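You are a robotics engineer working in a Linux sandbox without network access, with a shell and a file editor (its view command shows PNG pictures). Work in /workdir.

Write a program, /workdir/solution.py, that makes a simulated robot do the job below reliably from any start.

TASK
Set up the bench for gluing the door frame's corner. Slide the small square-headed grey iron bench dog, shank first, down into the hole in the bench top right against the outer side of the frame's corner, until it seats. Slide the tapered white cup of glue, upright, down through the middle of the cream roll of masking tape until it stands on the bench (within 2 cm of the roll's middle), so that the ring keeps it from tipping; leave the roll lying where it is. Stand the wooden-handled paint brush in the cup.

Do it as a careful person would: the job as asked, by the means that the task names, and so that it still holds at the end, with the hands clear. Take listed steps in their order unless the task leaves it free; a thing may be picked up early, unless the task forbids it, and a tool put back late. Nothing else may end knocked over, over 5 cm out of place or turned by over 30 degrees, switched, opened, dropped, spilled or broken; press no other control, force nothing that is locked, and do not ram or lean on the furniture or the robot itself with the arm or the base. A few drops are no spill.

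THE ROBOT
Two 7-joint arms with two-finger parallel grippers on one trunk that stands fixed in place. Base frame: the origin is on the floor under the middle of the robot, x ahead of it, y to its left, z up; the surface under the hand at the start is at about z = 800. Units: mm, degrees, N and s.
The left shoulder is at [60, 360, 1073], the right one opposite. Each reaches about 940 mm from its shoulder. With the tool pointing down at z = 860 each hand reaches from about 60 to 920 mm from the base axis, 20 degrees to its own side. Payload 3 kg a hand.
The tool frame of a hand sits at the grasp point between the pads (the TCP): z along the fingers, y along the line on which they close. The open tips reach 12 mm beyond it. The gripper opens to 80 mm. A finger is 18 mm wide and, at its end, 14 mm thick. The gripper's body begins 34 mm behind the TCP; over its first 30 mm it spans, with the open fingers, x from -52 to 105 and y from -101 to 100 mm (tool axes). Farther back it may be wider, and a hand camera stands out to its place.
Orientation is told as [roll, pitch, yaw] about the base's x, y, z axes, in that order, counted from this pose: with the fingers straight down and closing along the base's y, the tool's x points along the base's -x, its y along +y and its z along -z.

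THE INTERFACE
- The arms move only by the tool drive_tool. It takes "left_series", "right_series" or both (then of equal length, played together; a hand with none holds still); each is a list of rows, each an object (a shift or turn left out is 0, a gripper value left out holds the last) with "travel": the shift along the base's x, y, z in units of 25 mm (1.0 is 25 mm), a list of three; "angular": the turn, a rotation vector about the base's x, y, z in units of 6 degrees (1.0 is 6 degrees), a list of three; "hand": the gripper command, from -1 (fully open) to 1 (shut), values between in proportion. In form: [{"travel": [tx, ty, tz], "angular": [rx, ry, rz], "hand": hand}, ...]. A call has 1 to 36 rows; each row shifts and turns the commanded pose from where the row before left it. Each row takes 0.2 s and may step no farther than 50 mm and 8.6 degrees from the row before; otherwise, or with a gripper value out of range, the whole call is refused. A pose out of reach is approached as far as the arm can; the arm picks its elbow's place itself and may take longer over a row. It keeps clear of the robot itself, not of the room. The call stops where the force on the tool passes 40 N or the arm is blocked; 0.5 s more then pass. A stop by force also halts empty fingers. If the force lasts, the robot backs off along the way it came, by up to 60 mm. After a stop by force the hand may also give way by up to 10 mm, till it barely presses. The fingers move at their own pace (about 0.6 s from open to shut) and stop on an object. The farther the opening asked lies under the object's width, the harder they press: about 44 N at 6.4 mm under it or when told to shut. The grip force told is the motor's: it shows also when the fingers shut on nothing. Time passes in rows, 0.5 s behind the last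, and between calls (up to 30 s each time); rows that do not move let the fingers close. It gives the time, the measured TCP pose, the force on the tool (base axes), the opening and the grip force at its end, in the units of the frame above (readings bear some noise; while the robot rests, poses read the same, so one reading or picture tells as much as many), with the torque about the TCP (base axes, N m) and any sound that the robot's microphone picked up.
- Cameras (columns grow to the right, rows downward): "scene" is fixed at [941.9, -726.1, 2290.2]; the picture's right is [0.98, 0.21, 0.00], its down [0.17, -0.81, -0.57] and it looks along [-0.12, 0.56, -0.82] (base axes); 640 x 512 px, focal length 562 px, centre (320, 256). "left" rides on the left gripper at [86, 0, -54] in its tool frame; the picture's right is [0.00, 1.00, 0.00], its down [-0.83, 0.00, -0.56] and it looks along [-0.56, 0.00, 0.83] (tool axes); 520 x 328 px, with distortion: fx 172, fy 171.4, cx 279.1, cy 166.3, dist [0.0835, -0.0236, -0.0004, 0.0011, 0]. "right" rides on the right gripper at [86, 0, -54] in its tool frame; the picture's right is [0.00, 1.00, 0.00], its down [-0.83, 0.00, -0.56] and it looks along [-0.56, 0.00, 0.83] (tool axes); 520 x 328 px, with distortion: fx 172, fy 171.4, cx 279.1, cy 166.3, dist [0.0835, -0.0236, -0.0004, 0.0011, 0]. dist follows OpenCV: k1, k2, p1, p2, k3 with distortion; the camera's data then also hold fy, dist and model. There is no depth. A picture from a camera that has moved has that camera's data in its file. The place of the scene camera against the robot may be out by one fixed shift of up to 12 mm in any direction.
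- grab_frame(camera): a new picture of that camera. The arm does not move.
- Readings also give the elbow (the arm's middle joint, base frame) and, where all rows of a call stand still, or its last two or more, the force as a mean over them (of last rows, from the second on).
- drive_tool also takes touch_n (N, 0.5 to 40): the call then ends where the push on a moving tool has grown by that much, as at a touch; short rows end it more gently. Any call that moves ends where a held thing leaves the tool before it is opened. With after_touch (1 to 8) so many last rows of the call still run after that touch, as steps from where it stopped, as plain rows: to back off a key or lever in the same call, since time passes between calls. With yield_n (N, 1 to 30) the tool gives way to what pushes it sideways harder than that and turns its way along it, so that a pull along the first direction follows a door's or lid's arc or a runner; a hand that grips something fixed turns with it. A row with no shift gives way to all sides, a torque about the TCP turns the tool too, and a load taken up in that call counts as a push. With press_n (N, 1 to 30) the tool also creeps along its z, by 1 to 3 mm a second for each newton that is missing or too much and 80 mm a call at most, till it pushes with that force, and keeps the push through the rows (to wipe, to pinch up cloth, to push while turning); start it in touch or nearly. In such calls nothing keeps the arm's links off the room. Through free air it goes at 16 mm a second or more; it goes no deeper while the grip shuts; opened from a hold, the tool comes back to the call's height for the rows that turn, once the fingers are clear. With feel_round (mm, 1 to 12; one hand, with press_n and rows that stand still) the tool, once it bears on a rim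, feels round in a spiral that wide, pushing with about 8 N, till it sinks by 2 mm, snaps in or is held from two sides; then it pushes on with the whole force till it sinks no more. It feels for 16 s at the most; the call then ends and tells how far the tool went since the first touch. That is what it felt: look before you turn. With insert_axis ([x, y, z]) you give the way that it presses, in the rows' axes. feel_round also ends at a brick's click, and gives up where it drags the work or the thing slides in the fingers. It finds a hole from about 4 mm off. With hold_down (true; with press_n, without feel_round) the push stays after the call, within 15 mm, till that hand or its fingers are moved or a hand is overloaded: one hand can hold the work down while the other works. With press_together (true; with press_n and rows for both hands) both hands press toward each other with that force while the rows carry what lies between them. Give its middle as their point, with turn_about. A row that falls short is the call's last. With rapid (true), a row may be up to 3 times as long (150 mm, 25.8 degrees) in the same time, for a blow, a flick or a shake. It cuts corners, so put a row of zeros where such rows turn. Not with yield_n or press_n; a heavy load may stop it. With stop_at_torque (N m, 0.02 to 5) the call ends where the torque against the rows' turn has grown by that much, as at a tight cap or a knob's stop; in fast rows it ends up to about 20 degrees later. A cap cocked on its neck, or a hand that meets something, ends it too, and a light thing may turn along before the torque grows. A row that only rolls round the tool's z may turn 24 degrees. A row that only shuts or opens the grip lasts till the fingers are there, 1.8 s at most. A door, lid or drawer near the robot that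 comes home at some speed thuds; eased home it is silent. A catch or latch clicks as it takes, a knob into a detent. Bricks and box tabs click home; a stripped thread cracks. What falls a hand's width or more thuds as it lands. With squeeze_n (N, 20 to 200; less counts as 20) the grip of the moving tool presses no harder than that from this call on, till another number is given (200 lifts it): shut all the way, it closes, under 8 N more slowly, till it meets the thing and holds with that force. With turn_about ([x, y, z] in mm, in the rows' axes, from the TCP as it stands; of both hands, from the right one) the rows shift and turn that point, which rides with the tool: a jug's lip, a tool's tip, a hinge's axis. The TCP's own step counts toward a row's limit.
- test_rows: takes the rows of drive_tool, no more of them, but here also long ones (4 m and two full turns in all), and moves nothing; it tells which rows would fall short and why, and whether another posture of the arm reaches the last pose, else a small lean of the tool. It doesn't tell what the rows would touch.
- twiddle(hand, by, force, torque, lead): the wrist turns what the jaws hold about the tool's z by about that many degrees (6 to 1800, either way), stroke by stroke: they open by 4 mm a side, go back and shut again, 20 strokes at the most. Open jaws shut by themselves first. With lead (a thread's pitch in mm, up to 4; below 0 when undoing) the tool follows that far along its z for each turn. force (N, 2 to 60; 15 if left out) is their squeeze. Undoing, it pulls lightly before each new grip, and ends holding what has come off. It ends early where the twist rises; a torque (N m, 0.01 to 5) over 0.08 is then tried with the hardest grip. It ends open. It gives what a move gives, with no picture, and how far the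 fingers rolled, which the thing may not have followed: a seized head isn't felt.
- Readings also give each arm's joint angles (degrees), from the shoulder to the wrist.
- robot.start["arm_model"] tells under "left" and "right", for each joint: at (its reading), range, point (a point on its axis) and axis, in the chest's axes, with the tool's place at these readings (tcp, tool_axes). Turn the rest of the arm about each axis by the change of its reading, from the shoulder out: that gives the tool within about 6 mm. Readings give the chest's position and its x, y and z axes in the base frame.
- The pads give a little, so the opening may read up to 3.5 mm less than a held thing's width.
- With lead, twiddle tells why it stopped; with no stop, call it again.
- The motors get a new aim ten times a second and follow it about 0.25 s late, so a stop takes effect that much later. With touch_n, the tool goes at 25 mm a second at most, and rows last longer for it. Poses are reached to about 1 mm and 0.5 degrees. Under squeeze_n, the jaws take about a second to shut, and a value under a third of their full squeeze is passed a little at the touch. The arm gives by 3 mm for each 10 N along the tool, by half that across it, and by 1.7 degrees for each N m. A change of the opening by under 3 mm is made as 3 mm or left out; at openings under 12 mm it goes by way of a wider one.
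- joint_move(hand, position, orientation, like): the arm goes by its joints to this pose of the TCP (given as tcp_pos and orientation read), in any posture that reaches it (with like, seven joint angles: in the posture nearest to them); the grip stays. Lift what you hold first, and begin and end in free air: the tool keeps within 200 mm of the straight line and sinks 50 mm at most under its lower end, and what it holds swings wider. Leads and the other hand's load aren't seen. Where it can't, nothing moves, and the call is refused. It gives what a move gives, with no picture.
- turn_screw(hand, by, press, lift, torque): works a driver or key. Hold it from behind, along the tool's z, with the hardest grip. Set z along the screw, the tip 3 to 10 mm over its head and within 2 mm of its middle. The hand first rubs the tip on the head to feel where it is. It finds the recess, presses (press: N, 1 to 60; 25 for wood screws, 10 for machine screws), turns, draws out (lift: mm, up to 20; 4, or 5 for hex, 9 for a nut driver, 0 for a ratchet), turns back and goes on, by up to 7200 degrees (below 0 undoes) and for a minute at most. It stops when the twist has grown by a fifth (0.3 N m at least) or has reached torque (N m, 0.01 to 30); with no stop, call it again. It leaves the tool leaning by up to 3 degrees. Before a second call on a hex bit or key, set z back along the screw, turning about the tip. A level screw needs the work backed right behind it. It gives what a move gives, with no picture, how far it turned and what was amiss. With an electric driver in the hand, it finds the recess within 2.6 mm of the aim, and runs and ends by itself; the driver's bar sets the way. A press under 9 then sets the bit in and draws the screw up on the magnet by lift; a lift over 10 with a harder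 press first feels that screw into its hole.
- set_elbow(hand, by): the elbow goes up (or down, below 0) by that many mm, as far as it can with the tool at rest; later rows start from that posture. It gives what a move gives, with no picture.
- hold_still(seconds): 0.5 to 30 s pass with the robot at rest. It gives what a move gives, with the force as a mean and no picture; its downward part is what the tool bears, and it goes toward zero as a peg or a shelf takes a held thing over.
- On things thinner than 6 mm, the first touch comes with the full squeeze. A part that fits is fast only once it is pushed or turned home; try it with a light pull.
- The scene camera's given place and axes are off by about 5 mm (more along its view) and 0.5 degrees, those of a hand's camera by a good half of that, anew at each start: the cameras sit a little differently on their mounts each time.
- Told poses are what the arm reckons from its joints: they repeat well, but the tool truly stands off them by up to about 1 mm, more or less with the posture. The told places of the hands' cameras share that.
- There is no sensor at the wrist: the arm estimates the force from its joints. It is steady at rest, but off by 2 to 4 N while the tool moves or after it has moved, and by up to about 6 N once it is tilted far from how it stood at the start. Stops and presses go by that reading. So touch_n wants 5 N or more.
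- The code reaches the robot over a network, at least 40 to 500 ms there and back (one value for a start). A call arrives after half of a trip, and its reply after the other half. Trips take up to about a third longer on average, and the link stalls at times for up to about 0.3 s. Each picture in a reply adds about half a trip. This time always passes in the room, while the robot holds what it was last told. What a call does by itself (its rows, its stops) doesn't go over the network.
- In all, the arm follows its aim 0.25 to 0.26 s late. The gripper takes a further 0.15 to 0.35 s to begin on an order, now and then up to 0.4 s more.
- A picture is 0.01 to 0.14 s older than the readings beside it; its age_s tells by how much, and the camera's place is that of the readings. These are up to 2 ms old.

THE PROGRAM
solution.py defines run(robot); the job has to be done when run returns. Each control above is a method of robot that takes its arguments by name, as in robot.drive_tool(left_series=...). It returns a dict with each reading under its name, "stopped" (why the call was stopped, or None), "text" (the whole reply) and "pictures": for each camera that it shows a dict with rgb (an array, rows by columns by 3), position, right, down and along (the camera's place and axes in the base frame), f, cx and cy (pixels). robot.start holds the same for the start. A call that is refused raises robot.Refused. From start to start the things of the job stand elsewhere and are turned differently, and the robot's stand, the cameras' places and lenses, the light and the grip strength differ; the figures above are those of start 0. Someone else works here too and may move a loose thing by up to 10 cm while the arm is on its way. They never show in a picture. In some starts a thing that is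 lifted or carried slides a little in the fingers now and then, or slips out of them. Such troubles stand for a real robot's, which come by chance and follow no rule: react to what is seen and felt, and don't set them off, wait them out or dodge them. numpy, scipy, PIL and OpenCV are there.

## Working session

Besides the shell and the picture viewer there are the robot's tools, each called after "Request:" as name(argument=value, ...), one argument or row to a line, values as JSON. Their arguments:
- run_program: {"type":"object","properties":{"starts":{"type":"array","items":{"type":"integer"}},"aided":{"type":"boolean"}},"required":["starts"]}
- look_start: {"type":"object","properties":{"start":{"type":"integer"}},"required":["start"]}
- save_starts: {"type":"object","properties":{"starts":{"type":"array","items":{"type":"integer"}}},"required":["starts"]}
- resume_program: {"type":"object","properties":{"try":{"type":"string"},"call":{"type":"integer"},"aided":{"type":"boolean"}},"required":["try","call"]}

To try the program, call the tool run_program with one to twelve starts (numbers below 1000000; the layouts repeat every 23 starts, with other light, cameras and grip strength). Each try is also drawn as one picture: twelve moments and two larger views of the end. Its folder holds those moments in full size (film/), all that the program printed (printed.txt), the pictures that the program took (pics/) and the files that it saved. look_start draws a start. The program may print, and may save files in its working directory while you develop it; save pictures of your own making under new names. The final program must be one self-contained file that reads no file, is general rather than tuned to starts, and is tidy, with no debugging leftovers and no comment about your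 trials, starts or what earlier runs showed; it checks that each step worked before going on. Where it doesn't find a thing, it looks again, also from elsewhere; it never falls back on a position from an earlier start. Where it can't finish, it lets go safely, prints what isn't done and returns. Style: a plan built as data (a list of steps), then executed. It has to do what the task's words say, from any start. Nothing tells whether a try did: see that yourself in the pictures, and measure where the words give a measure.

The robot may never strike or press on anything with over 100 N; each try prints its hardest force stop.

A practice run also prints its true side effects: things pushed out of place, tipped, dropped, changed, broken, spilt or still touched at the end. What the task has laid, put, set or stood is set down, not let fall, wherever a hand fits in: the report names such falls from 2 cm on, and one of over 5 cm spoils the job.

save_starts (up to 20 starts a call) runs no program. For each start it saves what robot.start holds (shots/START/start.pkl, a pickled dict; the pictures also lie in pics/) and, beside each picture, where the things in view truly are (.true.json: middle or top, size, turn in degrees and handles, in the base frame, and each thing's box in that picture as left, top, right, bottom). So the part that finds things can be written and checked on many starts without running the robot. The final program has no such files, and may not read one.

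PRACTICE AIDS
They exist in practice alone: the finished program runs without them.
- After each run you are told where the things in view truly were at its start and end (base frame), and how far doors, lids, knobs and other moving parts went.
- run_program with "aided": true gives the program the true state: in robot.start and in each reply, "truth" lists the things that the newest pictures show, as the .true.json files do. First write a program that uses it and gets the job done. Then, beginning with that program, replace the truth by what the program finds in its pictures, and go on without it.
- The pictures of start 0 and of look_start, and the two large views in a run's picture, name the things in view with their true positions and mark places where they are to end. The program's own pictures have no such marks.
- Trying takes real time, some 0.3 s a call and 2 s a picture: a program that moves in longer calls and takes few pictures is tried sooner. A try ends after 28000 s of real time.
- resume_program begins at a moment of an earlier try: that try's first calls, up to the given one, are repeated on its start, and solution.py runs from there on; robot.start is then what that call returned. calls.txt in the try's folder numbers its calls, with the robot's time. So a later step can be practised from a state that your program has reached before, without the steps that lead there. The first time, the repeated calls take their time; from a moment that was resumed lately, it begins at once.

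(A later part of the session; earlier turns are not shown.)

```bash
cd /workdir; cat dev/parts/15_things.py; cat dev/parts/00_head.py
```

```text
# ---------------------------------------------------------------- the things on the bench

def patch(x, y, z, length, width):
    """Some points on a level surface of a thing."""
    return np.array([(x + a * length / 2, y + b * width / 2, z) for a in (-1, 0, 1) for b in (-1, 0, 1)])


def colour_at(view, points):
    return np.median(view.colours(points), 0)


def lighter(view, points, than):
    return lightness(colour_at(view, points)) - lightness(colour_at(view, than))


def against_bench(view, points):
    """How much lighter the points are than most of the picture."""
    return lightness(colour_at(view, points)) - np.log(np.median(view.colour[:200:4, ::4]) + 5)


def is_frame(view, pose):
    brink, side = (pose(patch(FRAME_NEAR + x, 0, FRAME_TOP, 3, 140)) for x in (7, -6))
    return lighter(view, brink, side) > 0.15 and lighter(view, brink, pose(patch(60, 0, FRAME_TOP, 20, 140))) > -0.2


def is_iron(face, surround):
    def test(view, pose):
        colours = view.colours(pose(face))
        light = lightness(colours)
        return (light.std() < 0.09 and warmth(colours.mean(0)) < 0.42 and 55 < colours.mean() < 200
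                and light.mean() > np.percentile(lightness(view.colours(pose(surround.points))), 20) + 0.15)
    return test


def is_white_cup(view, pose):
    """White below the rim, and as white farther down wherever the outer wall hides the glue."""
    wall, glue, eye = pose(circle(36, 62).points), circle(20, 32).points, pose.inverse()(view.camera.p)
    hidden = glue[norm((glue + (eye - glue) * (75 - 32) / (eye[2] - 32))[:, :2]) > 42]
    return (warmth(colour_at(view, wall)) < 0.36 and against_bench(view, wall) > 0.12
            and (len(hidden) < 12 or lighter(view, pose(hidden), wall) > -0.3))


def is_dark_pot(view, pose):
    return against_bench(view, pose(circle(25, 60).points)) < -0.3


def is_cream_roll(view, pose):
    return lighter(view, pose(circle(49, 25).points), pose(circle(72, 25).points)) > 0.25


def is_wooden_handle(view, pose):
    handle = pose(np.r_[patch(-35, 0, 14, 40, 12), patch(35, 0, 14, 24, 16)])
    return (min(lighter(view, handle, pose(patch(-10, y, 11, 70, 6))) for y in (-27, 27)) > 0.05
            and lighter(view, handle, pose(patch(120, 0, 12, 24, 24))) > 0.4)


def round_block(radius, top):
    return Block((0, 0), (0, 0), radius, top)


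# The frame's corner has its origin in the dog hole, with x toward the frame.
FRAME_NEAR, FRAME_FAR, FRAME_END, FRAME_TOP = 16.0, 152.0, 88.0, 44.0
CORNER = Shape("frame", Block((FRAME_NEAR, -900), (700, FRAME_END), 0, FRAME_TOP),
               (polyline([(FRAME_NEAR, -200), (FRAME_NEAR, FRAME_END)], FRAME_TOP, 5),
                polyline([(FRAME_NEAR, FRAME_END), (FRAME_FAR, FRAME_END)], FRAME_TOP, 5), square(21.5, 0)),
               range(-8, 9, 2), is_frame)

SHANK, DOG_TOP = 40.0, 74.7
DOG_EDGES = box_edges(27.7, SHANK, DOG_TOP) + box_edges(19.2, 0, SHANK)
UPTURNED_TOPS = square(19.2, DOG_TOP), square(27.7, DOG_TOP - SHANK)


def dog_silhouette(eye):
    """Those of the dog's edges that it does not hide itself."""
    sight = eye - DOG_EDGES.points
    rays = DOG_EDGES.points + np.arange(2, 70, 3)[:, None, None] * sight / norm(sight)[:, None]
    half = np.where(rays[..., 2] > SHANK, 13.7, 9.45) * (np.abs(rays[..., 2] - DOG_TOP / 2) < 37.2)
    shown = (np.abs(rays[..., :2]).max(-1) >= half).all(0)
    return Outline(DOG_EDGES.points[shown], DOG_EDGES.along[shown])


def upturned_silhouette(eye):
    """From high up the level edges stand out; from the side it takes all of them."""
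    if eye[2] > 170:
        return UPTURNED_TOPS[0] + UPTURNED_TOPS[1]
    upright = dog_silhouette(DOG_TOP * Z - eye)
    return Outline(DOG_TOP * Z - upright.points, upright.along)


def against_frame(yaw, tilt):
    """The dog's pose, in the axes of the frame's corner, when it has toppled against the frame's side."""
    R = turn(yaw * Z) @ turn(tilt * Y)
    x, _, z = R @ DOG_EDGES.points.T
    return Pose(np.array([FRAME_NEAR - x[z - z.min() < FRAME_TOP + 1].max(), 0, -z.min()]), R)


def cocked(yaw, direction, tilt):
    """The dog's pose, in the same axes, when it has tipped in a direction with an edge of its foot in the hole."""
    return Pose(Z - 7 * heading(direction), turn(tilt * heading(direction + 90)) @ turn(yaw * Z))


AGAINST_FRAME = [against_frame(yaw, tilt) for yaw in range(-36, 37, 12) for tilt in range(15, 70, 6)]
COCKED = [cocked(yaw, direction, tilt).shifted((x, y, 0)) for yaw in range(-36, 37, 18)
          for direction in range(-120, 121, 30) for tilt in range(8, 33, 6) for x, y in product((-2, 2), repeat=2)]

DOG = Shape("bench dog", Block((-14, -14), (14, 14), 0, 75), (square(27.7, DOG_TOP),),
            range(-45, 45, 6), is_iron(patch(0, 0, 75, 16, 16), square(38, 75)), step=1.5)
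LYING_DOG = Shape("bench dog", Block((-17.5, -14), (57.5, 14), 0, 28),
                  (rectangle(-17.5, 17.2, 27.7, 27.5), rectangle(17.5, 57.5, 19.2, 23.3)),
                  range(0, 360, 8), is_iron(patch(0, 0, 28, 20, 16), rectangle(-24, 64, 40, 28)))
UPTURNED_DOG = replace(DOG, outlines=UPTURNED_TOPS, silhouette=upturned_silhouette,
                       has_its_colours=is_iron(patch(0, 0, 75, 10, 10), square(27, 75)))
LEANING_DOG = replace(DOG, silhouette=dog_silhouette)

CUP_FLOOR = 7.0
CUP_BASE, CUP_RIM, CUP_HEIGHT = 30.3, 38.9, 76.2


def cup_silhouette(eye):
    def radius(z):
        return CUP_BASE + (CUP_RIM - CUP_BASE) * z / CUP_HEIGHT

    half = np.degrees(np.arccos(min(radius(eye[2]) / norm(eye[:2]), 1)))
    ends = bearing(eye) - half, bearing(eye) + half
    outline = circle(CUP_RIM, CUP_HEIGHT, *(ends if eye[2] < CUP_HEIGHT else ()))
    if half > 40:
        outline += circle(CUP_BASE, 0, *ends)
        for end in ends:
            outline += polyline([radius(z) * heading(end)[:2] for z in (0, 70)], (0, 70), 6)
    return outline


CUP = Shape("cup", round_block(39, 75), (circle(CUP_RIM, CUP_HEIGHT),), has_its_colours=is_white_cup,
            silhouette=cup_silhouette, tolerance=1.6)
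ROLL = Shape("tape roll", round_block(57, 26), (circle(56.7, 26), circle(38.4, 26)), has_its_colours=is_cream_roll,
             tolerance=1.5)
POT = Shape("water pot", round_block(40, 95), (circle(34.5, 95),), has_its_colours=is_dark_pot, tolerance=2.0)

# The brush has its origin under the handle's waist, with x toward the bristles.
BRUSH_SIDE = np.array([(-76.3, 0), (-72, 9.8), (-65, 13.3), (-58, 14.5), (-48, 15.5), (-39, 15.5), (-28, 14.4),
                       (-13, 12), (-1, 10.4), (8, 10.1), (17, 12.1), (27, 16.9), (39, 21.5), (54, 24.2), (92, 23.7)])
BRUSH_EDGE = np.r_[BRUSH_SIDE[::-1], BRUSH_SIDE[1:] * (1, -1)]
BRUSH_TOP = polyline(BRUSH_EDGE, np.interp(BRUSH_EDGE[:, 0], (39, 54), (9.8, 11.7)), 4)
BRUSH_HANDLE = polyline(BRUSH_EDGE[1:-1], 8.5, 4)
FERRULE_ENDS = polyline([(54, -19), (54, 19)], 17.5, 3) + polyline([(91.3, -19), (91.3, 19)], 17.5, 3)
BRUSH_TIP = np.array([146.0, 0.0, 8.5])
BRUSH_LEAN = 21.0
BRUSH = Shape("brush", Block((-76, -25), (146, 25), 0, 17), (polyline(BRUSH_EDGE, 11, 4),), range(0, 360, 4),
              is_wooden_handle, lambda eye: BRUSH_TOP.rounded(5.5, eye) + FERRULE_ENDS, step=3.0, tolerance=1.7)


def propped_up(tilt):
    """The brush's pose, from lying flat, when one of its ends is raised and the other stays on the bench."""
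    low_end = (BRUSH_TIP[0] if tilt > 0 else BRUSH_SIDE[0, 0]) * X
    return Pose(low_end - turn(tilt * Y) @ low_end, turn(tilt * Y))


SEATED_DOG = replace(DOG, block=replace(DOG.block, top=75 - SHANK), outlines=(square(27.7, DOG_TOP - SHANK),))
CUP_IN_ROLL = replace(CUP, silhouette=None)
ROLL_ROUND_CUP = replace(ROLL, outlines=ROLL.outlines[:1])
STANDING_BRUSH = Shape("brush", round_block(75, 230), silhouette=lambda eye: BRUSH_HANDLE.rounded(7, eye),
                       tolerance=1.5)

SHAPES = {"tape roll": (ROLL,), "cup": (CUP,), "water pot": (POT,), "brush": (BRUSH,),
          "bench dog": (DOG, LYING_DOG, UPTURNED_DOG)}


def shows_brush_in(views, cup):
    """Whether the brush is seen to stand on the cup's floor: leaning on the rim in whichever direction, or upright."""
    def support(lean, yaw):
        def place(values):
            R = turn((yaw + values[0]) * Z) @ turn(values[1] * X + (lean + values[2]) * Y) @ turn(90 * Y)
            return Pose(cup.p + (values[3], values[4], CUP_FLOOR) - R @ BRUSH_TIP, R)

        return fit(views, STANDING_BRUSH, place, np.array([10, 3, 3, 4, 4]), (10, 5, 3, 2))[1]

    return any(support(lean, yaw) > 0.45 for lean, yaw in product((BRUSH_LEAN, 0), range(0, 360, 10)))


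@dataclass(eq=False)
class Grip:
    """A way to hold a thing: the tool in the thing's frame, the jaws' opening before they shut and after."""
    tool: Pose
    opening: float
    width: float
    cost: float = 0.0


def grip_from_above(x, z, yaw, lean, width, cost=0.0, play=26):
    return Grip(Pose(np.array([x, 0.0, z]), pointing(yaw, lean)), min(width + play, 80), width, cost)


def pinch_of_wall(side, lean):
    at = np.array([0, 35.5 * side, 60 + (lean / 20) ** 2])
    return Grip(Pose(at, turn(-8 * side * X) @ pointing(0, lean)), 30, 4, abs(lean) / 60)


# The grips by which a thing can be put where it belongs, or tipped over on the way there.
GRIPS = {
    DOG: [grip_from_above(0, 66, 0, lean, 28) for lean in (5, 0, 12)],
    LYING_DOG: [grip_from_above(0, 17, 180, 45, 28), grip_from_above(0, 17, 0, -15, 28, 0.3)],
    UPTURNED_DOG: [grip_from_above(-3, 52, 0, -45, 19), grip_from_above(-3, 52, 180, 75, 19, 0.3)],
    LEANING_DOG: [grip_from_above(0, z, 0, lean, 28) for z in (60, 67) for lean in (0, -15, -30, -45)],
    CUP: [pinch_of_wall(side, lean) for side in (1, -1) for lean in (0, 20, -20, -35)],
    BRUSH: [grip_from_above(0, 15, 180, 15, 23), grip_from_above(0, 14.5, 180, 5, 23, 0.1),
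            grip_from_above(0, 14.5, 0, -10, 23, 0.3)],
}
# Further grips, good only for shifting a thing to a freer spot.
SHIFTING_GRIPS = {
    LYING_DOG: [grip_from_above(x, z, yaw, 0, width, cost + 2 / play, play) for yaw in (0, 180) for play in (26, 10)
                for x, z, width, cost in ((5, 22, 28, 0), (5, 29, 28, 0.6), (32, 19, 19, 0.3))]
    + [grip_from_above(3, z, yaw, 0, 28, z / 25, 24) for yaw in (25, -25, 155, -155) for z in (22, 29)]
    + [grip_from_above(20, 18, yaw, lean, 75, 0.8) for yaw in (90, -90) for lean in (0, 20)],
    UPTURNED_DOG: [grip_from_above(0, 66, 0, 0, 19)],
    LEANING_DOG: [grip_from_above(0, z, 0, lean, 28, 0.3, 12) for z in (60, 67) for lean in (0, -20, -40, -60)],
    BRUSH: [grip_from_above(x, 14.5, yaw, 0, width, 0.3) for x, width in ((-38, 30), (75, 50)) for yaw in (0, 180)]
    + [grip_from_above(x, 15.5, yaw, lean, width, 0.6, 16) for x, width in ((-55, 29), (82, 50)) for yaw in (0, 180)
       for lean in (-25, 25)],
}
# The least turn about its own z axis after which a thing looks the same.
SYMMETRY = {DOG: 90, UPTURNED_DOG: 90, LEANING_DOG: 90, CUP: 30}
"""Set up the bench for gluing: seat the bench dog, stand the cup in the tape roll, stand the brush in the cup.

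Lengths are in mm and angles in degrees, in the robot's base frame unless said otherwise.
"""
from collections import Counter
from contextlib import suppress
from dataclasses import dataclass, replace
from itertools import product
from typing import Callable

import cv2
import numpy as np
from scipy.optimize import least_squares
from scipy.spatial.transform import Rotation

BENCH = 800.0
WORK_AREA = ((170.0, 1050.0), (-750.0, 750.0))
X, Y, Z = np.eye(3)


class Setback(Exception):
    """A step did not work out; it may be tried afresh."""


class OutOfReach(Setback):
    """No posture of the arm reaches a pose."""


class DeadEnd(Setback):
    """A thing is seen from nowhere or out of both hands' reach, so further tries are of little use."""


# ---------------------------------------------------------------- geometry

def turn(vector):
    """The rotation matrix of a rotation vector."""
    return Rotation.from_rotvec(vector, degrees=True).as_matrix()


def turn_between(first, second):
    """The rotation vector that takes one orientation to another."""
    return Rotation.from_matrix(second @ first.T).as_rotvec(degrees=True)


def norm(vector):
    return np.linalg.norm(vector, axis=-1)


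def wrap(angle):
    return (angle + 180) % 360 - 180


def bearing(vector):
    return np.degrees(np.arctan2(vector[1], vector[0]))


def heading(angle):
    angle = np.radians(angle)
    return np.stack([np.cos(angle), np.sin(angle), 0 * angle], -1)


@dataclass
class Pose:
    p: np.ndarray
    R: np.ndarray

    def __matmul__(self, other):
        return Pose(self.p + self.R @ other.p, self.R @ other.R)

    def __call__(self, points):
        return np.asarray(points, float) @ self.R.T + self.p

    def inverse(self):
        return Pose(-self.R.T @ self.p, self.R.T)

    def shifted(self, by):
        return Pose(self.p + by, self.R)

    def at_height(self, z):
        return self.shifted((z - self.p[2]) * Z)

    def toward(self, other, share):
        return Pose(self.p + share * (other.p - self.p), turn(share * turn_between(self.R, other.R)) @ self.R)


def on_bench(x, y, yaw=0.0):
    return Pose(np.array([x, y, BENCH]), turn(yaw * Z))


TOOL_DOWN = np.diag([-1.0, 1.0, -1.0])


def pointing(yaw, lean=0.0):
    """A tool orientation: fingers down, the camera facing along yaw; a positive lean raises the camera."""
    return turn(yaw * Z) @ turn(lean * Y) @ TOOL_DOWN
```

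```bash
cd /workdir; cat dev/parts/20_arm.py dev/parts/25_plan.py
```

```text
# ---------------------------------------------------------------- arms

def hand_points(opening):
    """Points on the outside of the fingers, the gripper, its camera and the wrist, in tool axes."""
    def box(xs, ys, zs):
        return [(x, side * y, z) for x in xs for y in ys for z in zs for side in (-1, 1)]
    jaw = opening / 2
    flank = [box((-10.5, 10.5), (jaw + y,), (z,)) for y, z in ((19, -8), (22, -14), (24, -20), (25, -28))]
    return np.array(box((-9, 9), (jaw, jaw + 14), (12, -1)) + sum(flank, [])
                    + box((-22, 22), (12, 42, 72, 102), (-34,)) + box((-52, 78, 108), (15,), (-50, -85))
                    + box((-45, 45), (15, 45), (-110, -180, -260)))


def raised(pose, level):
    """The tool pose, raised as far as it takes to have all of the hand above a level."""
    return pose.shifted(max(level - pose(hand_points(80))[:, 2].min(), 0) * Z)


class Joints:
    """An arm's kinematics, for choosing postures that are well inside the joints' ranges."""

    EASY = np.array([0.0, 0.0, 0.0, 120.0, 0.0, 60.0, -45.0])
    PULL = np.array([0.5, 0.15, 0.5, 0.05, 0.15, 0.05, 0.03])

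    def __init__(self, start, side):
        model = start["arm_model"][side]
        chest = Pose(np.array(start["chest position"]), np.array(start["chest axes"]).T)
        self.zero = np.array(model["at"])
        self.low, self.high = np.array(model["range"]).T
        self.points = chest(model["point"])
        self.axes = np.array(model["axis"]) @ chest.R.T
        self.axes /= norm(self.axes)[:, None]
        self.tool = chest @ Pose(np.array(model["tcp"]), np.array(model["tool_axes"]).T)
        self.postures = {}

    def forward(self, angles):
        link = Pose(np.zeros(3), np.eye(3))
        points, axes = [], []
        for R, point, axis in zip(turn(self.axes * (angles - self.zero)[:, None]), self.points, self.axes):
            points.append(link(point))
            axes.append(link.R @ axis)
            link = link @ Pose(point - R @ point, R)
        return link @ self.tool, np.array(points), np.array(axes)

    def solve(self, goal, angles):
        """Joint angles near the given ones that put the tool at the goal, or None."""
        low, high = self.low + 6, self.high - 6
        for round_ in range(40):
            tool, points, axes = self.forward(angles)
            error = np.r_[(goal.p - tool.p) / 300, np.radians(turn_between(tool.R, goal.R))]
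            if round_ >= 12 and norm(error) < 0.003:
                return angles if points[3, 2] > BENCH + 240 else None
            jacobian = np.r_[np.cross(axes, tool.p - points).T / 300, axes.T]
            freedom = np.clip(np.minimum(angles - low, high - angles) / 15, 0.02, 1)
            inverse = (jacobian * freedom).T @ np.linalg.inv((jacobian * freedom) @ jacobian.T + 1e-3 * np.eye(6))
            step = inverse @ error
            if round_ < 12:
                step += (np.eye(7) - inverse @ jacobian) @ (self.PULL * np.radians(self.EASY - angles))
            angles = np.clip(angles + np.degrees(step) * min(1, 0.5 / np.abs(step).max()), low, high)
        return None

    def strain(self, angles):
        """0 for an easy posture; more near a joint's end, with the arm stretched or twisted, the wrist straight."""
        if angles is None:
            return np.inf
        room = np.r_[np.minimum(angles - self.low, self.high - angles), angles[3] - 30, angles[5] + 10]
        return np.sum(np.maximum(1 - room / 25, 0) ** 2) + ((angles[0] - angles[2]) / 200) ** 2 + (angles[6] / 400) ** 2

    def strain_along(self, poses, angles):
        worst = 0.0
        for pose in poses:
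            before, angles = angles, self.solve(pose, angles)
            if angles is None or np.abs(angles - before).max() > 70:
                return np.inf
            worst = max(worst, self.strain(angles))
        return worst

    def posture(self, goal):
        """The easiest joint angles for a tool pose, or None."""
        key = tuple(np.r_[goal.p, 100 * goal.R.ravel()].round())
        if key not in self.postures:
            found = [self.solve(goal, np.r_[self.EASY[:6], roll]) for roll in (-45.0, -160.0, 70.0)]
            self.postures[key] = min(found, key=self.strain)
        return self.postures[key]


class Arm:
    """One arm with its gripper and camera. Both arms share the dict of the newest readings."""

    def __init__(self, robot, side, readings):
        self.robot, self.side, self.readings = robot, side, readings
        self.joints = Joints(robot.start, side)
        self.mount_error = np.zeros(6)
        picture = robot.start["pictures"][side]
        self.mount = self.pose.inverse() @ View(picture, self.mount_error, self.pose, self.opening).camera

    def read(self, name):
        return np.array(self.readings[f"{self.side}_{name}"], float)

    @property
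    def pose(self):
        return Pose(self.read("tcp_pos"),
                    Rotation.from_euler("xyz", self.read("orientation"), degrees=True).as_matrix() @ TOOL_DOWN)

    @property
    def opening(self):
        return float(self.read("grip_width"))

    def drive(self, rows, **options):
        """Play rows; tell why they were stopped, if they were."""
        for first in range(0, len(rows), 36):
            self.readings.update(self.robot.drive_tool(**{f"{self.side}_series": rows[first:first + 36]}, **options))
            if self.readings["stopped"]:
                break
        return self.readings["stopped"]

    def rows(self, poses, speed, spin):
        rows, last = [], self.pose
        for pose in poses:
            shift, rotation = pose.p - last.p, turn_between(last.R, pose.R)
            count = int(np.ceil(max(norm(shift) / speed, norm(rotation) / spin, 0.01) / 0.2))
            rows += [{"travel": (shift / count / 25).tolist(), "angular": (rotation / count / 6).tolist()}] * count
            last = pose
        return rows

    def move(self, *poses, speed=150, spin=40, slack=6):
        """Go through the poses on straight lines, in free air, to within slack of the last."""
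        if stopped := self.drive(self.rows(poses, speed, spin)):
            raise Setback(f"the {self.side} hand was {stopped}")
        if norm(self.pose.p - poses[-1].p) > slack or norm(turn_between(self.pose.R, poses[-1].R)) > slack / 1.5:
            raise Setback(f"the {self.side} hand fell short of its goal")

    def feel(self, pose, speed=20, force=6):
        """Go toward the pose until something is touched; tell whether it was."""
        return bool(self.drive(self.rows([pose], speed, 10), touch_n=force))

    def grip(self, opening):
        self.drive([{"hand": 1 - opening / 40}])

    def rise(self, level):
        if raised(self.pose, level).p[2] > self.pose.p[2] + 3:
            self.move(raised(self.pose, level), slack=25)

    def aloft(self, pose, level):
        """The pose, taken far above the level and with the wrist drawn in to within easy reach."""
        outward = (pose(-215 * Z) - self.joints.points[1]) * (1, 1, 0)
        return raised(pose, level + 90).shifted(-outward * max(1 - 650 / norm(outward), 0))

    def change_posture(self, goal, angles, level, splits=2):
        """Go by the joints to a pose aloft; if the robot finds no way there, by way of the posture in between."""
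        orientation = Rotation.from_matrix(goal.R @ TOOL_DOWN).as_euler("xyz", degrees=True)
        try:
            self.readings.update(self.robot.joint_move(hand=self.side, position=goal.p.tolist(),
                                                       orientation=orientation.tolist(), like=angles.tolist()))
        except self.robot.Refused:
            if not splits:
                raise
            between = (self.read("joint angles") + angles) / 2
            self.change_posture(self.aloft(self.joints.forward(between)[0], level), between, level, splits - 1)
            self.change_posture(goal, angles, level, splits - 1)

    def travel(self, goal, angles, level):
        """Take the empty hand to the goal, into the posture given, by a way that is all above the level."""
        self.rise(level)
        if np.abs(angles - self.read("joint angles")).max() > 35:
            self.move(self.aloft(self.pose, level), slack=40)
            self.change_posture(self.aloft(goal, level), angles, level)
        self.move(raised(goal, level), goal)

    def viewpoint(self, target, yaw, lean, distance):
        """The tool pose from which the camera has the target in its open view."""
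        camera = Pose(np.zeros(3), pointing(yaw, lean)) @ self.mount
        return Pose(target - camera(distance * np.array([0, -0.14, 0.99])), pointing(yaw, lean))

    def look(self):
        self.readings.update(self.robot.hold_still(seconds=0.5))
        picture = self.robot.grab_frame(camera=self.side)["pictures"][self.side]
        return View(picture, self.mount_error, self.pose, self.opening)

    def sees_all_at_rest(self):
        tones = np.array([lightness(cv2.blur(self.look().colour, (5, 5)) + 15) for _ in range(3)])
        tones -= np.median(tones, (1, 2), keepdims=True)
        return np.sum(np.ptp(tones, axis=0) > 0.2) < 200


# ---------------------------------------------------------------- room on the bench, and ways across it

@dataclass(eq=False)
class Target:
    """Where a thing is to go: its foot (in its own frame) onto a point, tipped from level about its y axis.

    The hand comes in from the side by approach, and needs the reach to draw back along its fingers by withdrawal.
    """
    point: np.ndarray
    foot: np.ndarray = (0, 0, 0)
    tip: float = 0.0
    square_with: float = None
    approach: np.ndarray = (0, 0, 0)
    withdrawal: float = 0.0
    cost: float = 0.0

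    def swings(self, yaw):
        """The turns about the vertical that may be made on the way."""
        if self.square_with is None:
            return range(-240, 241, 30) if self.tip else range(-120, 121, 30)
        return wrap(4 * (self.square_with - yaw)) / 4 + np.arange(-180, 181, 90)


@dataclass(eq=False)
class Transfer:
    """One way to take a thing from where it is to a target."""
    thing: Sighting
    grip: Grip
    target: Target
    swing: float
    arm: Arm = None
    angles: np.ndarray = None

    @property
    def pick(self):
        return self.thing.pose @ self.grip.tool

    def turned(self, share):
        """The thing's orientation after a share of the way."""
        levelled = self.thing.pose.toward(on_bench(0, 0, self.thing.yaw), share)
        return turn(share * self.swing * Z) @ levelled.R @ turn(share * self.target.tip * Y)

    @property
    def goal(self):
        return Pose(self.target.point - self.turned(1) @ self.target.foot, self.turned(1))

    @property
    def place(self):
        return self.goal @ self.grip.tool

    @property
    def leave(self):
        return self.place.shifted(-self.target.withdrawal * self.place.R @ Z)


@dataclass
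class Holding:
    """The transfer under way, and the route by which the thing was carried."""
    transfer: Transfer
    trail: list


class Bench:
    """What has been seen on the bench, by name, and how often each grip has missed since the last one held."""

    CLEARANCE = 28.0

    def __init__(self):
        self.things = {}
        self.misses = Counter()

    def note(self, sighting):
        self.things[sighting.shape.name] = sighting
        return sighting

    def around(self, points, but=None):
        """For each thing: how far the points are from it sideways, and the height of its top."""
        return [(thing.shape.block.sideways(thing.pose.inverse()(points)), BENCH + thing.shape.block.top)
                for name, thing in self.things.items() if name != but]

    def gap(self, points, but=None):
        return min((np.maximum(side, points[..., 2] - top).min() for side, top in self.around(points, but)),
                   default=np.inf)

    def crowding(self, points, but):
        """The cost of having these points so near other things."""
        gap = self.gap(points, but)
        if gap < -3 or points[:, 2].min() < BENCH - 1:
            return np.inf
        return max(1 - gap / 25, 0) ** 2 + max(1 - gap / 4, 0)

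    def is_near(self, name, other):
        return {name, other} <= set(self.things) and norm((self.things[name].pose.p - self.things[other].pose.p)) < 70

    def safe_level(self):
        """A height that is well above everything."""
        return BENCH + 25 + max([POT.block.top] + [thing.shape.block.top for thing in self.things.values()])

    def route(self, transfer):
        """The tool's poses from over the pick to over the place: round other things, else over them.

        A thing that is tipped on the way may swivel in the fingers and hang down, so its route does not sink.
        """
        grip, name = transfer.grip, transfer.thing.shape.name
        load = grip.tool.inverse()(transfer.thing.shape.block.points())
        points = np.r_[load, hand_points(grip.width)]
        start, end = transfer.pick.p * (1, 1, 0), (transfer.place.p + transfer.target.approach) * (1, 1, 0)
        shares = np.linspace(0, 1, 15)
        orientations = np.array([transfer.turned(min(share / 0.72, 1)) @ grip.tool.R for share in shares])
        aside = heading(bearing(end - start) + 90) * np.sin(np.pi * shares)[:, None]
        routes = []
        for bow in (0, 40, -40, 80, -80, 140, -140):
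            track = start + shares[:, None] * (end - start) + bow * aside
            cloud = track[:, None] + points @ orientations.transpose(0, 2, 1)
            floor, nearness = np.full(cloud.shape[:2], BENCH), 0
            for side, top in self.around(cloud, name):
                floor = np.maximum(floor, top * (side < min(12, side[0, :len(load)].min() - 2)))
                nearness += np.maximum(60 - side[:, :len(load)].min(1), 0).mean()
            heights = (floor - cloud[..., 2]).max(1) + self.CLEARANCE
            heights = np.maximum(heights, np.r_[heights[1:], 0])
            rising, sinking = np.maximum.accumulate(heights), np.maximum.accumulate(heights[::-1])[::-1]
            heights = rising if transfer.target.tip else np.minimum(rising, sinking)
            cost = norm(np.diff(track, axis=0)).sum() + 4 * heights.mean() + 3 * nearness
            routes.append((cost, [Pose(p + z * Z, R) for p, z, R in zip(track, heights, orientations)]))
        return min(routes, key=lambda route: route[0])[1]

    def transfers(self, thing, grips, targets):
        """The transfers for which the hand has room at both ends, with their costs, the cheapest first."""
        options = []
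        for yaw in range(0, 360, SYMMETRY.get(thing.shape, 360)):
            alike = replace(thing, pose=thing.pose @ Pose(np.zeros(3), turn(yaw * Z)))
            for grip in grips:
                hand = hand_points(grip.opening)
                at_pick = (grip.cost + 0.4 * max(self.misses[grip] - 1, 0)
                           + self.crowding((alike.pose @ grip.tool)(hand), thing.shape.name))
                for target in targets if at_pick < np.inf else ():
                    for swing in target.swings(alike.yaw):
                        transfer = Transfer(alike, grip, target, swing)
                        at_place = target.cost + self.crowding(transfer.place(hand), thing.shape.name)
                        options.append((at_pick + at_place + abs(swing) / 500, transfer))
        return sorted((option for option in options if option[0] < np.inf), key=lambda option: option[0])

    def best_transfer(self, thing, grips, targets, arms, limit):
        """The transfer with most room and least strain for one of the arms; None if all cost more than the limit."""
        best, lowest = None, limit
        for cost, transfer in self.transfers(thing, grips, targets):
            for rank, arm in enumerate(arms):
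                joints, total = arm.joints, cost + 0.3 * rank
                if total > lowest - 0.1 or total + joints.strain(joints.posture(transfer.place)) > lowest:
                    continue
                angles = joints.posture(transfer.pick)
                total += joints.strain(angles)
                if total < lowest:
                    total += joints.strain_along(self.route(transfer) + [transfer.place, transfer.leave], angles)
                if total < lowest:
                    best, lowest = replace(transfer, arm=arm, angles=angles), total
        return best

    def free_spots(self, thing, foot=(0, 0, 0), tip=0, least=0):
        """Targets in the open middle of the bench, at least so far from the thing."""
        hole = self.things["frame"].pose.p
        spots = [np.array([x, hole[1] + y, BENCH]) for x in (440, 490) for y in range(-270, 420, 45)]
        targets = [Target(spot, foot, tip, cost=norm(spot - thing.pose.p) / 600
                          + max(1 - self.gap(spot[None], thing.shape.name) / 150, 0) * 3)
                   for spot in spots if norm(spot - thing.pose.p) >= least]
        return sorted(targets, key=lambda target: target.cost)[:4]
```

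```bash
cd /workdir; ls runs/053_start167; cat runs/053_start167/printed.txt; sed -n 195,230p runs/053_start167/calls.txt | cut -c1-260; cat dev/build.sh; ls dev
```

```text
calls.txt
film
film.png
pics
printed.txt
solution.py
seat the bench dog in the hole: the right hand was stopped in row 5 (right hand): the held thing left the tool; the commanded pose is now the measured one
stand the brush in the cup: the left hand was stopped in row 16 (left hand): the held thing left the tool; the commanded pose is now the measured one
stand the brush in the cup: the brush went down beside the cup
stand the brush in the cup: the brush is nowhere to be seen
stand the brush in the cup: the brush is nowhere to be seen
stand the brush in the cup: the brush is nowhere to be seen
Not done: stand the brush in the cup.
195 363.6 s grab_frame
196 366.2 s drive_tool
197 367.5 s hold_still
198 367.8 s grab_frame
199 370.0 s drive_tool
200 372.4 s joint_move
201 374.6 s drive_tool
202 375.6 s drive_tool
203 377.0 s hold_still
204 377.3 s grab_frame
205 378.5 s drive_tool
206 382.1 s drive_tool
207 383.5 s hold_still
208 383.8 s grab_frame
209 385.5 s drive_tool
210 392.9 s drive_tool
211 394.2 s hold_still
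212 394.6 s grab_frame
213 396.0 s drive_tool
214 401.4 s drive_tool
215 405.9 s drive_tool
216 407.5 s drive_tool
217 411.4 s drive_tool
218 412.9 s drive_tool
219 414.1 s drive_tool
220 416.6 s drive_tool
221 420.6 s joint_move
222 422.4 s drive_tool
223 423.8 s hold_still
224 424.1 s grab_frame
225 426.0 s drive_tool
226 427.4 s hold_still
227 427.7 s grab_frame
228 429.8 s drive_tool
229 432.4 s joint_move
230 434.0 s drive_tool
#!/bin/bash
cd /workdir/dev
if [ "$1" = final ]; then cat parts/*.py > ../solution.py
elif [ -n "$1" ]; then (cat parts/*.py hooks.py; echo "$1"; cat mischief.py) > ../solution.py
else cat parts/*.py hooks.py > ../solution.py; fi
python3 -c "import ast;ast.parse(open('../solution.py').read())" && wc -l ../solution.py
F.pkl
a.png
b.png
blue.py
bs.pkl
build.sh
cams.py
col.py
collect.py
dims.py
dims2.py
dims3.py
dims4.py
dims5.py
ds.py
err.pkl
ev.pkl
ev.py
exp_rel.py
exp_rel2.py
final_039.py
final_044.py
final_046.py
final_050.py
final_051.py
geo.py
h0.png
held.pkl
hooks.py
kin.py
lg.sh
lib.py
live.py
m0.png
m1.png
m2.png
m3.png
mischief.py
mkexp.sh
parts
parts_v1
pd.py
plantest.py
plantest2.py
pv.py
show.py
summ.py
t1.py
t10.py
t11.py
t12.py
t13.py
t14.py
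t15.py
t16.py
t17.py
t18.py
t19.py
t2.py
t20.py
t21.py
t22.py
t23.py
t24.py
t25.py
t25b.py
t26.py
t27.py
t28.py
t29.py
t3.py
t30.py
t31.py
t32.py
t33.py
t34.py
t35.py
t36.py
t37.py
t38.py
t39.py
t4.py
t40.py
t41.py
t5.py
t6.py
t7.py
t8.py
t9.py
wire.py
xlib.py
```

```bash
cd /workdir; cat dev/hooks.py dev/mischief.py dev/pv.py; python3 dev/pv.py 053_start167 245 249; ls runs/053_start167/film
```

```text
# ======== development hooks
import pickle as _pk, time as _tm, traceback as _tb
np.set_printoptions(precision=1, suppress=True, linewidth=200)
Sighting.tilt = property(lambda s: np.degrees(np.arccos(min(s.pose.R[2, 2], 1))))
_LOG = []; _T = {}; _J = []
_NAMES = {"bench dog": "iron bench dog", "cup": "glue cup", "tape roll": "masking tape", "brush": "paint brush", "frame": "dog hole", "water pot": "brush water pot"}
def _truth():
    for o in _J[0].left.readings.get("truth") or []: _T[o["name"]] = o
def _t(name):
    _truth(); o = _T.get(_NAMES.get(name, name))
    return None if o is None else np.array(o.get("centre", o.get("top")), float)
def _say(*a): print(file=_F, *(f"[{_J[0].left.readings['time_s']:.0f}]", *a), flush=True)
_F = open("log.txt", "w"); _print = print
def print(*a, **k):
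    _print(*a, **{**k, "file": _F})
def _say0(*a): print(f"[{_J[0].left.readings['time_s']:.0f}]", *a)
def _sh(shape): return next((k for k, v in globals().items() if v is shape), shape.name)
def _desc(s):
    if s is None: return "None"
    t = _t(s.shape.name); m = s.pose.p if s.shape is CORNER else s.pose([39, 0, 0]) if s.shape is BRUSH else s.middle
    return f"{_sh(s.shape)} {m[:2]} yaw {s.yaw:.0f} sup {s.support:.2f}" + ("" if t is None else f" err {m[:2] - t[:2]}")
def _wrap(cls, name, after=None, before=None):
    f = getattr(cls, name)
    def g(self, *a, **k):
        if before: before(self, *a, **k)
        t0 = _tm.process_time(); r = f(self, *a, **k)
        if after: after(self, r, _tm.process_time() - t0, *a, **k)
        return r
    setattr(cls, name, g)
_vi = View.__init__
def _vinit(self, picture, *a):
    _vi(self, picture, *a); self.pic = dict(picture)
View.__init__ = _vinit
def _looked(arm, v, dt):
    import sys
    _truth(); tags = [f.name for f in _tb.extract_stack() if f.name not in ("g", "_looked", "<listcomp>")][-3:]
    _LOG.append(dict(pic=v.pic, side=arm.side, tag="/".join(tags), p=v.tool.p, R=v.tool.R, w=arm.opening, truth=dict(_T), err=arm.mount_error.copy(), t=arm.readings["time_s"], things={k: (_sh(s.shape), s.pose.p, s.pose.R) for k, s in _J[0].bench.things.items()}))
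_wrap(Arm, "look", _looked)
_wrap(Job, "__init__", lambda j, *a: _J.append(j))
_wrap(Job, "calibrate", lambda j, r, dt, arm, *a: _say("cal", arm.side, _desc(r), arm.mount_error))
_wrap(Job, "confirm", lambda j, r, dt, g: _say("confirm", _desc(r), f"#{len(_LOG) - 1}"))
_wrap(Job, "find_dog", lambda j, r, dt: r.shape is LEANING_DOG and _say("leaning", _desc(r), f"tilt {r.tilt:.0f}"))
_wrap(Job, "find_brush", lambda j, r, dt: r.tilt > 0.01 and _say("leaning", _desc(r), f"tilt {r.tilt:.1f} z {r.pose([39, 0, 8.5])[2]:.1f}"))
_wrap(Job, "survey", lambda j, r, dt: _say("survey", "; ".join(f"{_sh(s.shape)}{s.middle[:2].round()}{s.support:.2f}" + ("" if _t(k) is None or k == "frame" else f"/{norm(s.middle[:2] - _t(k)[:2]):.0f}") for k, s in j.bench.things.items())))
PLAN[1].act = Job.survey
def _tr(b, r, dt, *a):
    _say("plan", None if r is None else f"{r.arm.side} grip {(GRIPS[r.thing.shape] + SHIFTING_GRIPS.get(r.thing.shape, [])).index(r.grip)} yaw {r.thing.yaw:.0f} swing {r.swing:.0f} tip {r.target.tip:.0f} to {r.target.point} q {r.angles.round()}", f"{dt:.1f}s")
_wrap(Bench, "best_transfer", _tr)
def _held(tr):
    t = _t(tr.thing.shape.name)
    if t is None: return ""
    b = tr.thing.shape.block; pose = tr.arm.pose @ tr.grip.tool.inverse()
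    return f"held err {pose([39, 0, 8.5] if tr.thing.shape is BRUSH else np.r_[np.add(b.low, b.high), b.top] / 2) - t} tilt {_T[_NAMES[tr.thing.shape.name]].get('tilt')}"
_wrap(Job, "pick_up", lambda j, r, dt, tr: _say("picked", f"w {tr.arm.opening:.1f} f {tr.arm.read('grip_force'):.0f} sup {tr.thing.support:.2f}", _held(tr), f"#{len(_LOG) - 1}"))
_wrap(Job, "carry", lambda j, r, dt, tr: _say("carried", _held(tr), tr.arm.read("joint angles").round()))
_wrap(Job, "regard_load", lambda j, r, dt, tr, v: _say("regarded", _held(tr), f"#{len(_LOG) - 1}"))
_wrap(Job, "lower", lambda j, r, dt, tr, *s: _say("lowered", f"dz {tr.arm.pose.p[2] - tr.place.p[2]:.1f}", tr.arm.read("ft_force"), _held(tr)))
_wrap(Arm, "sees_all_at_rest", lambda a, r, dt: _say("at rest", r))
def _drove(arm, r, dt, rows, **o):
    if "feel_round" in o: _say("feel_round", arm.pose.p)
    elif r and "as much as" not in r: _say("STOP", arm.pose.p, r[:70])
_wrap(Arm, "drive", _drove)
for _s in PLAN[2:5]:
    if _s.is_done:
        def _mk(f):
            def g(job):
                r = f(job); _say(f.__name__, r, f"#{len(_LOG) - 1}"); return r
            return g
        _s.is_done = _mk(_s.is_done)
_run = run
def run(robot):
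    try: _run(robot)
    finally:
        _truth(); _pk.dump(_LOG, open("data.pkl", "wb"))
        for n in ("iron bench dog", "glue cup", "paint brush"):
            if n in _T: print(n, _T[n]["centre"], "tilt", _T[n]["tilt"], end="; ")
        _F.flush()
_sb = shows_brush_in
def shows_brush_in(views, cup):
    global fit
    f0 = fit; sups = []
    def spy(*a, **k):
        v, s = f0(*a, **k); sups.append(s); return v, 0.0
    fit = spy
    try: _sb(views, cup)
    finally: fit = f0
    _say("brush score:", f"{max(sups):.2f}", [v.camera.p.round().tolist() for v in views], f"#{len(_LOG) - 1}")
    return max(sups) > 0.45

# ======== deliberate drops, for exercising the recoveries
_rng = np.random.default_rng(); _left = dict(DROPS)
_carry = Job.carry
def _bad_carry(self, tr):
    name = tr.thing.shape.name
    if _left.get(name, 0) > 0 and (tr.thing.shape is DOG or name != "bench dog" or _rng.random() < 0.15):
        _left[name] -= 1
        if "AT_HOLE" in globals() and tr.thing.shape is DOG:
            arm = tr.arm; off = heading(_rng.uniform(110, 250)) * _rng.uniform(*AT_HOLE); h = _rng.choice([7, 7, 15, 28]); off[0] = min(off[0], -1)
            self.holding.trail = self.bench.route(tr); arm.move(*self.holding.trail, tr.place.shifted((SHANK + h) * Z + off), speed=110, spin=35)
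            arm.grip(54); arm.drive([{}] * 5); _truth(); o = _T[_NAMES[name]]; _say("DROP", off, h, np.array(o["centre"]) - tr.target.point, "tilt", o["tilt"], "yaw", o["yaw"])
            raise Setback("dropped")
        if "ONTO" in globals():
            roll = self.bench.things["tape roll"].pose.p; arm = tr.arm; tr.target = Target(roll, (0, 0, 0)); best = None
            for k in range(60):
                tr.swing = _rng.uniform(-90, 90); end = (130 * X, -62 * X)[int(_rng.random() < 0.3)]; out = (tr.turned(1) @ -end); out /= norm(out)
                tr.target = Target(roll + (turn(_rng.uniform(-60, 60) * Z) @ out) * 62 + 0 * Z, end)
                g = self.bench.gap(tr.goal(BRUSH.block.points() * (1, 1, 0)) + 50 * Z, "brush")
                if g > 2 and self.bench.gap(tr.place.shifted(35 * Z)(hand_points(50)), "brush") > 5 and arm.joints.strain_along(self.bench.route(tr) + [tr.place], tr.angles) < 1.5: break
            self.holding.trail = self.bench.route(tr); arm.move(*self.holding.trail, tr.place.shifted(32 * Z), speed=110, spin=35)
            arm.grip(50); arm.drive([{}] * 5); _truth(); o = _T[_NAMES[name]]; _say("DROP", name, k, o["centre"], "tilt", o["tilt"], "yaw", o["yaw"])
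            raise Setback("dropped")
        self.holding.trail = self.bench.route(tr)
        rows = tr.arm.rows(self.holding.trail, 110, 35); n = min(int(_rng.integers(*ROWS)), len(rows) - 1)
        if n < 0: n += len(rows)
        rows = [dict(r) for r in (rows + [{}] * 3)[:n + 3]]
        if name == "bench dog":
            twist = heading(_rng.uniform(0, 360)) * _rng.uniform(*TWIST) / 6 / (n + 1)
            for r in rows[:n + 1]: r["angular"] = (np.array(r.get("angular", [0, 0, 0])) + twist * min(1, 0.5 / (norm(twist) + 1e-9))).tolist()
        rows[n]["hand"] = -0.5
        tr.arm.drive(rows); tr.arm.drive([{}] * 5); _truth(); o = _T[_NAMES[name]]
        _say("DROP", name, "row", n, o["centre"], "tilt", o["tilt"], "yaw", o["yaw"])
        raise Setback("dropped")
    return _carry(self, tr)
Job.carry = _bad_carry

# ======== resuming with the knowledge of an earlier run
if "RESUME" in globals():
    _D = _pk.load(open(f"/workdir/runs/{RESUME[0]}/data.pkl", "rb"))
    _S0 = _pk.load(open(f"/workdir/shots/{int(RESUME[0].split('start')[1]) % 23}/start.pkl", "rb"))
    _init = Job.__init__
    def _resumed(self, robot):
        class R:
            start = _S0
            def __getattr__(s, k): return getattr(robot, k)
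        _init(self, R()); self.left.readings.update(robot.hold_still(seconds=0.5))
        for r in _D[:RESUME[1] + 1]: getattr(self, r["side"]).mount_error = r["err"]
        for k, (sh, p, R_) in _D[RESUME[1]]["things"].items():
            if sh in globals(): self.bench.note(Sighting(globals()[sh], Pose(p, R_)))
    Job.__init__ = _resumed
    del PLAN[:RESUME[2]]
    if len(RESUME) > 3: del PLAN[RESUME[3] - RESUME[2]:-1]
if "CUT" in globals(): del PLAN[CUT[0]:CUT[1]]
if "FORCE" in globals():
    _bt = Bench.best_transfer; _flip = [0, 0]
    def _forced(self, thing, grips, targets, arms, limit):
        if thing.shape.name == "bench dog" and thing.apart(self.things["cup"]) < 180 and _flip[1] < 2:
            _flip[1] += 1; return None
        if thing.shape is LYING_DOG:
            if limit < 3:
                _flip[0] += 1
                if _flip[0] % 3: return None
            else:
                high = [g for g in grips if g.tool.p[0] == 3]
                for k in _rng.permutation(len(high)):
                    if r := _bt(self, thing, [high[k]], targets, arms, limit): return r
        return _bt(self, thing, grips, targets, arms, limit)
    Bench.best_transfer = _forced
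if "FRESH" in globals():
    _S0 = _pk.load(open(f"/workdir/shots/{FRESH % 23}/start.pkl", "rb"))
    _init = Job.__init__
    def _fresh(self, robot):
        class R:
            start = _S0
            def __getattr__(s, k): return getattr(robot, k)
        _init(self, R()); self.left.readings.update(robot.hold_still(seconds=0.5))
    Job.__init__ = _fresh
if "WEAK" in globals():
    _pu = Job.pick_up; _weak = [WEAK]
    def _weak_pick(self, tr):
        _pu(self, tr)
        if tr.thing.shape is UPTURNED_DOG and _weak[0] > 0:
            _weak[0] -= 1; tr.arm.drive([{"hand": 1}, {}, {}], squeeze_n=20); _say("weak", tr.arm.read("grip_force"))
    Job.pick_up = _weak_pick
    _lg = Job.let_go
    def _strong(self, *a):
        arm = self.holding.transfer.arm; _lg(self, *a); arm.drive([{}], squeeze_n=200)
    Job.let_go = _strong
if "ENDS" in globals():
    _mw = Job.make_way; _ends = [ENDS]
    def _mw2(self, thing, targets):
        if thing.shape is BRUSH and _ends[0] > 0:
            _ends[0] -= 1; new = SHIFTING_GRIPS[BRUSH][4:]
            for k in _rng.permutation(len(new)):
                if tr := self.bench.best_transfer(thing, [new[k]], self.bench.free_spots(thing, least=50), self.arms_for(thing), 5.0):
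                    _say("ENDS: grip", k, new[k].tool.p); self.shift(tr, BRUSH); return None
        return _mw(self, thing, targets)
    Job.make_way = _mw2
import cv2, numpy as np, sys, glob
ims=[]
for a in sys.argv[1:]:
    if 'start' in a: run=a; continue
    im=cv2.imread(glob.glob(f'/workdir/runs/{run}/pics/{int(a):03d}_*.png')[0]); cv2.putText(im,run[4:]+' '+a,(5,20),0,0.6,(0,255,255),2); ims.append(im)
while len(ims)%3: ims.append(ims[0]*0)
cv2.imwrite('/workdir/dev/a.png',np.vstack([np.hstack(ims[i:i+3]) for i in range(0,len(ims),3)]))
00_0s.png
01_34s.png
02_57s.png
03_95s.png
04_148s.png
05_208s.png
06_264s.png
07_366s.png
08_454s.png
09_633s.png
10_743s.png
11_857s.pngTraceback (most recent call last):
  File "/workdir/dev/pv.py", line 5, in <module>
    im=cv2.imread(glob.glob(f'/workdir/runs/{run}/pics/{int(a):03d}_*.png')[0]); cv2.putText(im,run[4:]+' '+a,(5,20),0,0.6,(0,255,255),2); ims.append(im)
                  ~~~~~~~~~~~~~~~~~~~~~~~~~~~~~~~~~~~~~~~~~~~~~~~~~~~~~~~~~^^^
IndexError: list index out of range
```

View /workdir/dev/a.png

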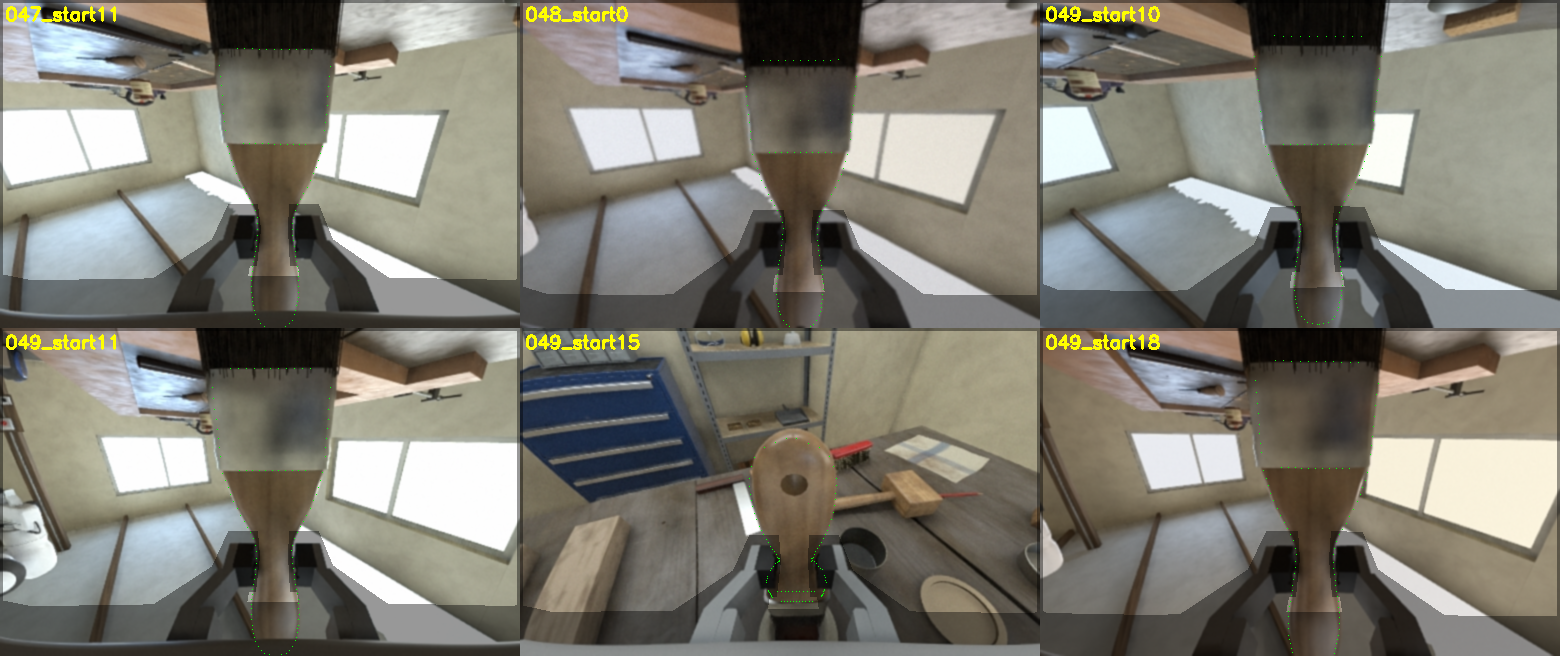

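```bash
cd /workdir; ls runs/053_start167/pics | grep png | tr '\n' ' '; grep -c . runs/053_start167/calls.txt; grep -n grab runs/053_start167/calls.txt | cat -n | sed -n 30,50p
```

```text
000_left.png 000_right.png 000_scene.png 005_right.png 011_right.png 018_right.png 024_right.png 034_left.png 041_left.png 047_left.png 053_left.png 059_left.png 063_left.png 073_right.png 077_right.png 081_right.png 085_right.png 092_right.png 104_right.png 108_right.png 115_right.png 131_right.png 137_right.png 146_left.png 149_left.png 155_left.png 158_left.png 165_left.png 170_left.png 174_left.png 186_left.png 189_left.png 194_left.png 198_left.png 204_left.png 209_left.png 219_left.png 222_left.png 227_left.png 230_left.png 234_left.png 240_left.png 244_left.png 249_left.png 262_left.png 266_left.png 271_left.png 274_left.png 277_left.png 280_left.png 284_left.png 287_left.png 290_left.png 293_left.png 296_left.png 302_left.png 305_left.png 311_right.png 320_left.png 323_left.png 327_right.png 330_right.png 334_right.png 340_left.png 345_left.png 348_left.png 354_left.png 359_left.png 362_left.png 367_left.png 370_left.png 374_left.png 377_left.png 380_left.png 383_left.png 386_left.png 391_left.png 395_left.png 401_right.png 407_left.png 410_left.png 415_right.png 418_right.png 421_right.png 427_left.png 432_left.png 435_left.png 441_left.png 446_left.png 449_left.png 452_left.png 455_left.png 458_left.png 461_left.png 465_left.png 468_left.png 471_left.png 476_left.png 479_left.png 486_right.png 492_left.png 495_left.png 499_right.png 502_right.png 505_right.png 512_left.png 517_left.png 520_left.png 525_left.png 477
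    30	162:162 309.0 s grab_frame
    31	165:165 313.2 s grab_frame
    32	171:171 322.7 s grab_frame
    33	175:175 329.3 s grab_frame
    34	184:184 347.6 s grab_frame
    35	187:187 351.3 s grab_frame
    36	192:192 359.7 s grab_frame
    37	195:195 363.6 s grab_frame
    38	198:198 367.8 s grab_frame
    39	204:204 377.3 s grab_frame
    40	208:208 383.8 s grab_frame
    41	212:212 394.6 s grab_frame
    42	224:224 424.1 s grab_frame
    43	227:227 427.7 s grab_frame
    44	232:232 435.6 s grab_frame
    45	235:235 440.4 s grab_frame
    46	238:238 445.0 s grab_frame
    47	241:241 448.7 s grab_frame
    48	244:244 455.5 s grab_frame
    49	247:247 459.5 s grab_frame
    50	250:250 464.2 s grab_frame
```

```bash
cd /workdir; python3 dev/pv.py 053_start167 230 234 240 244 249 262
```

```text
(no output)
```

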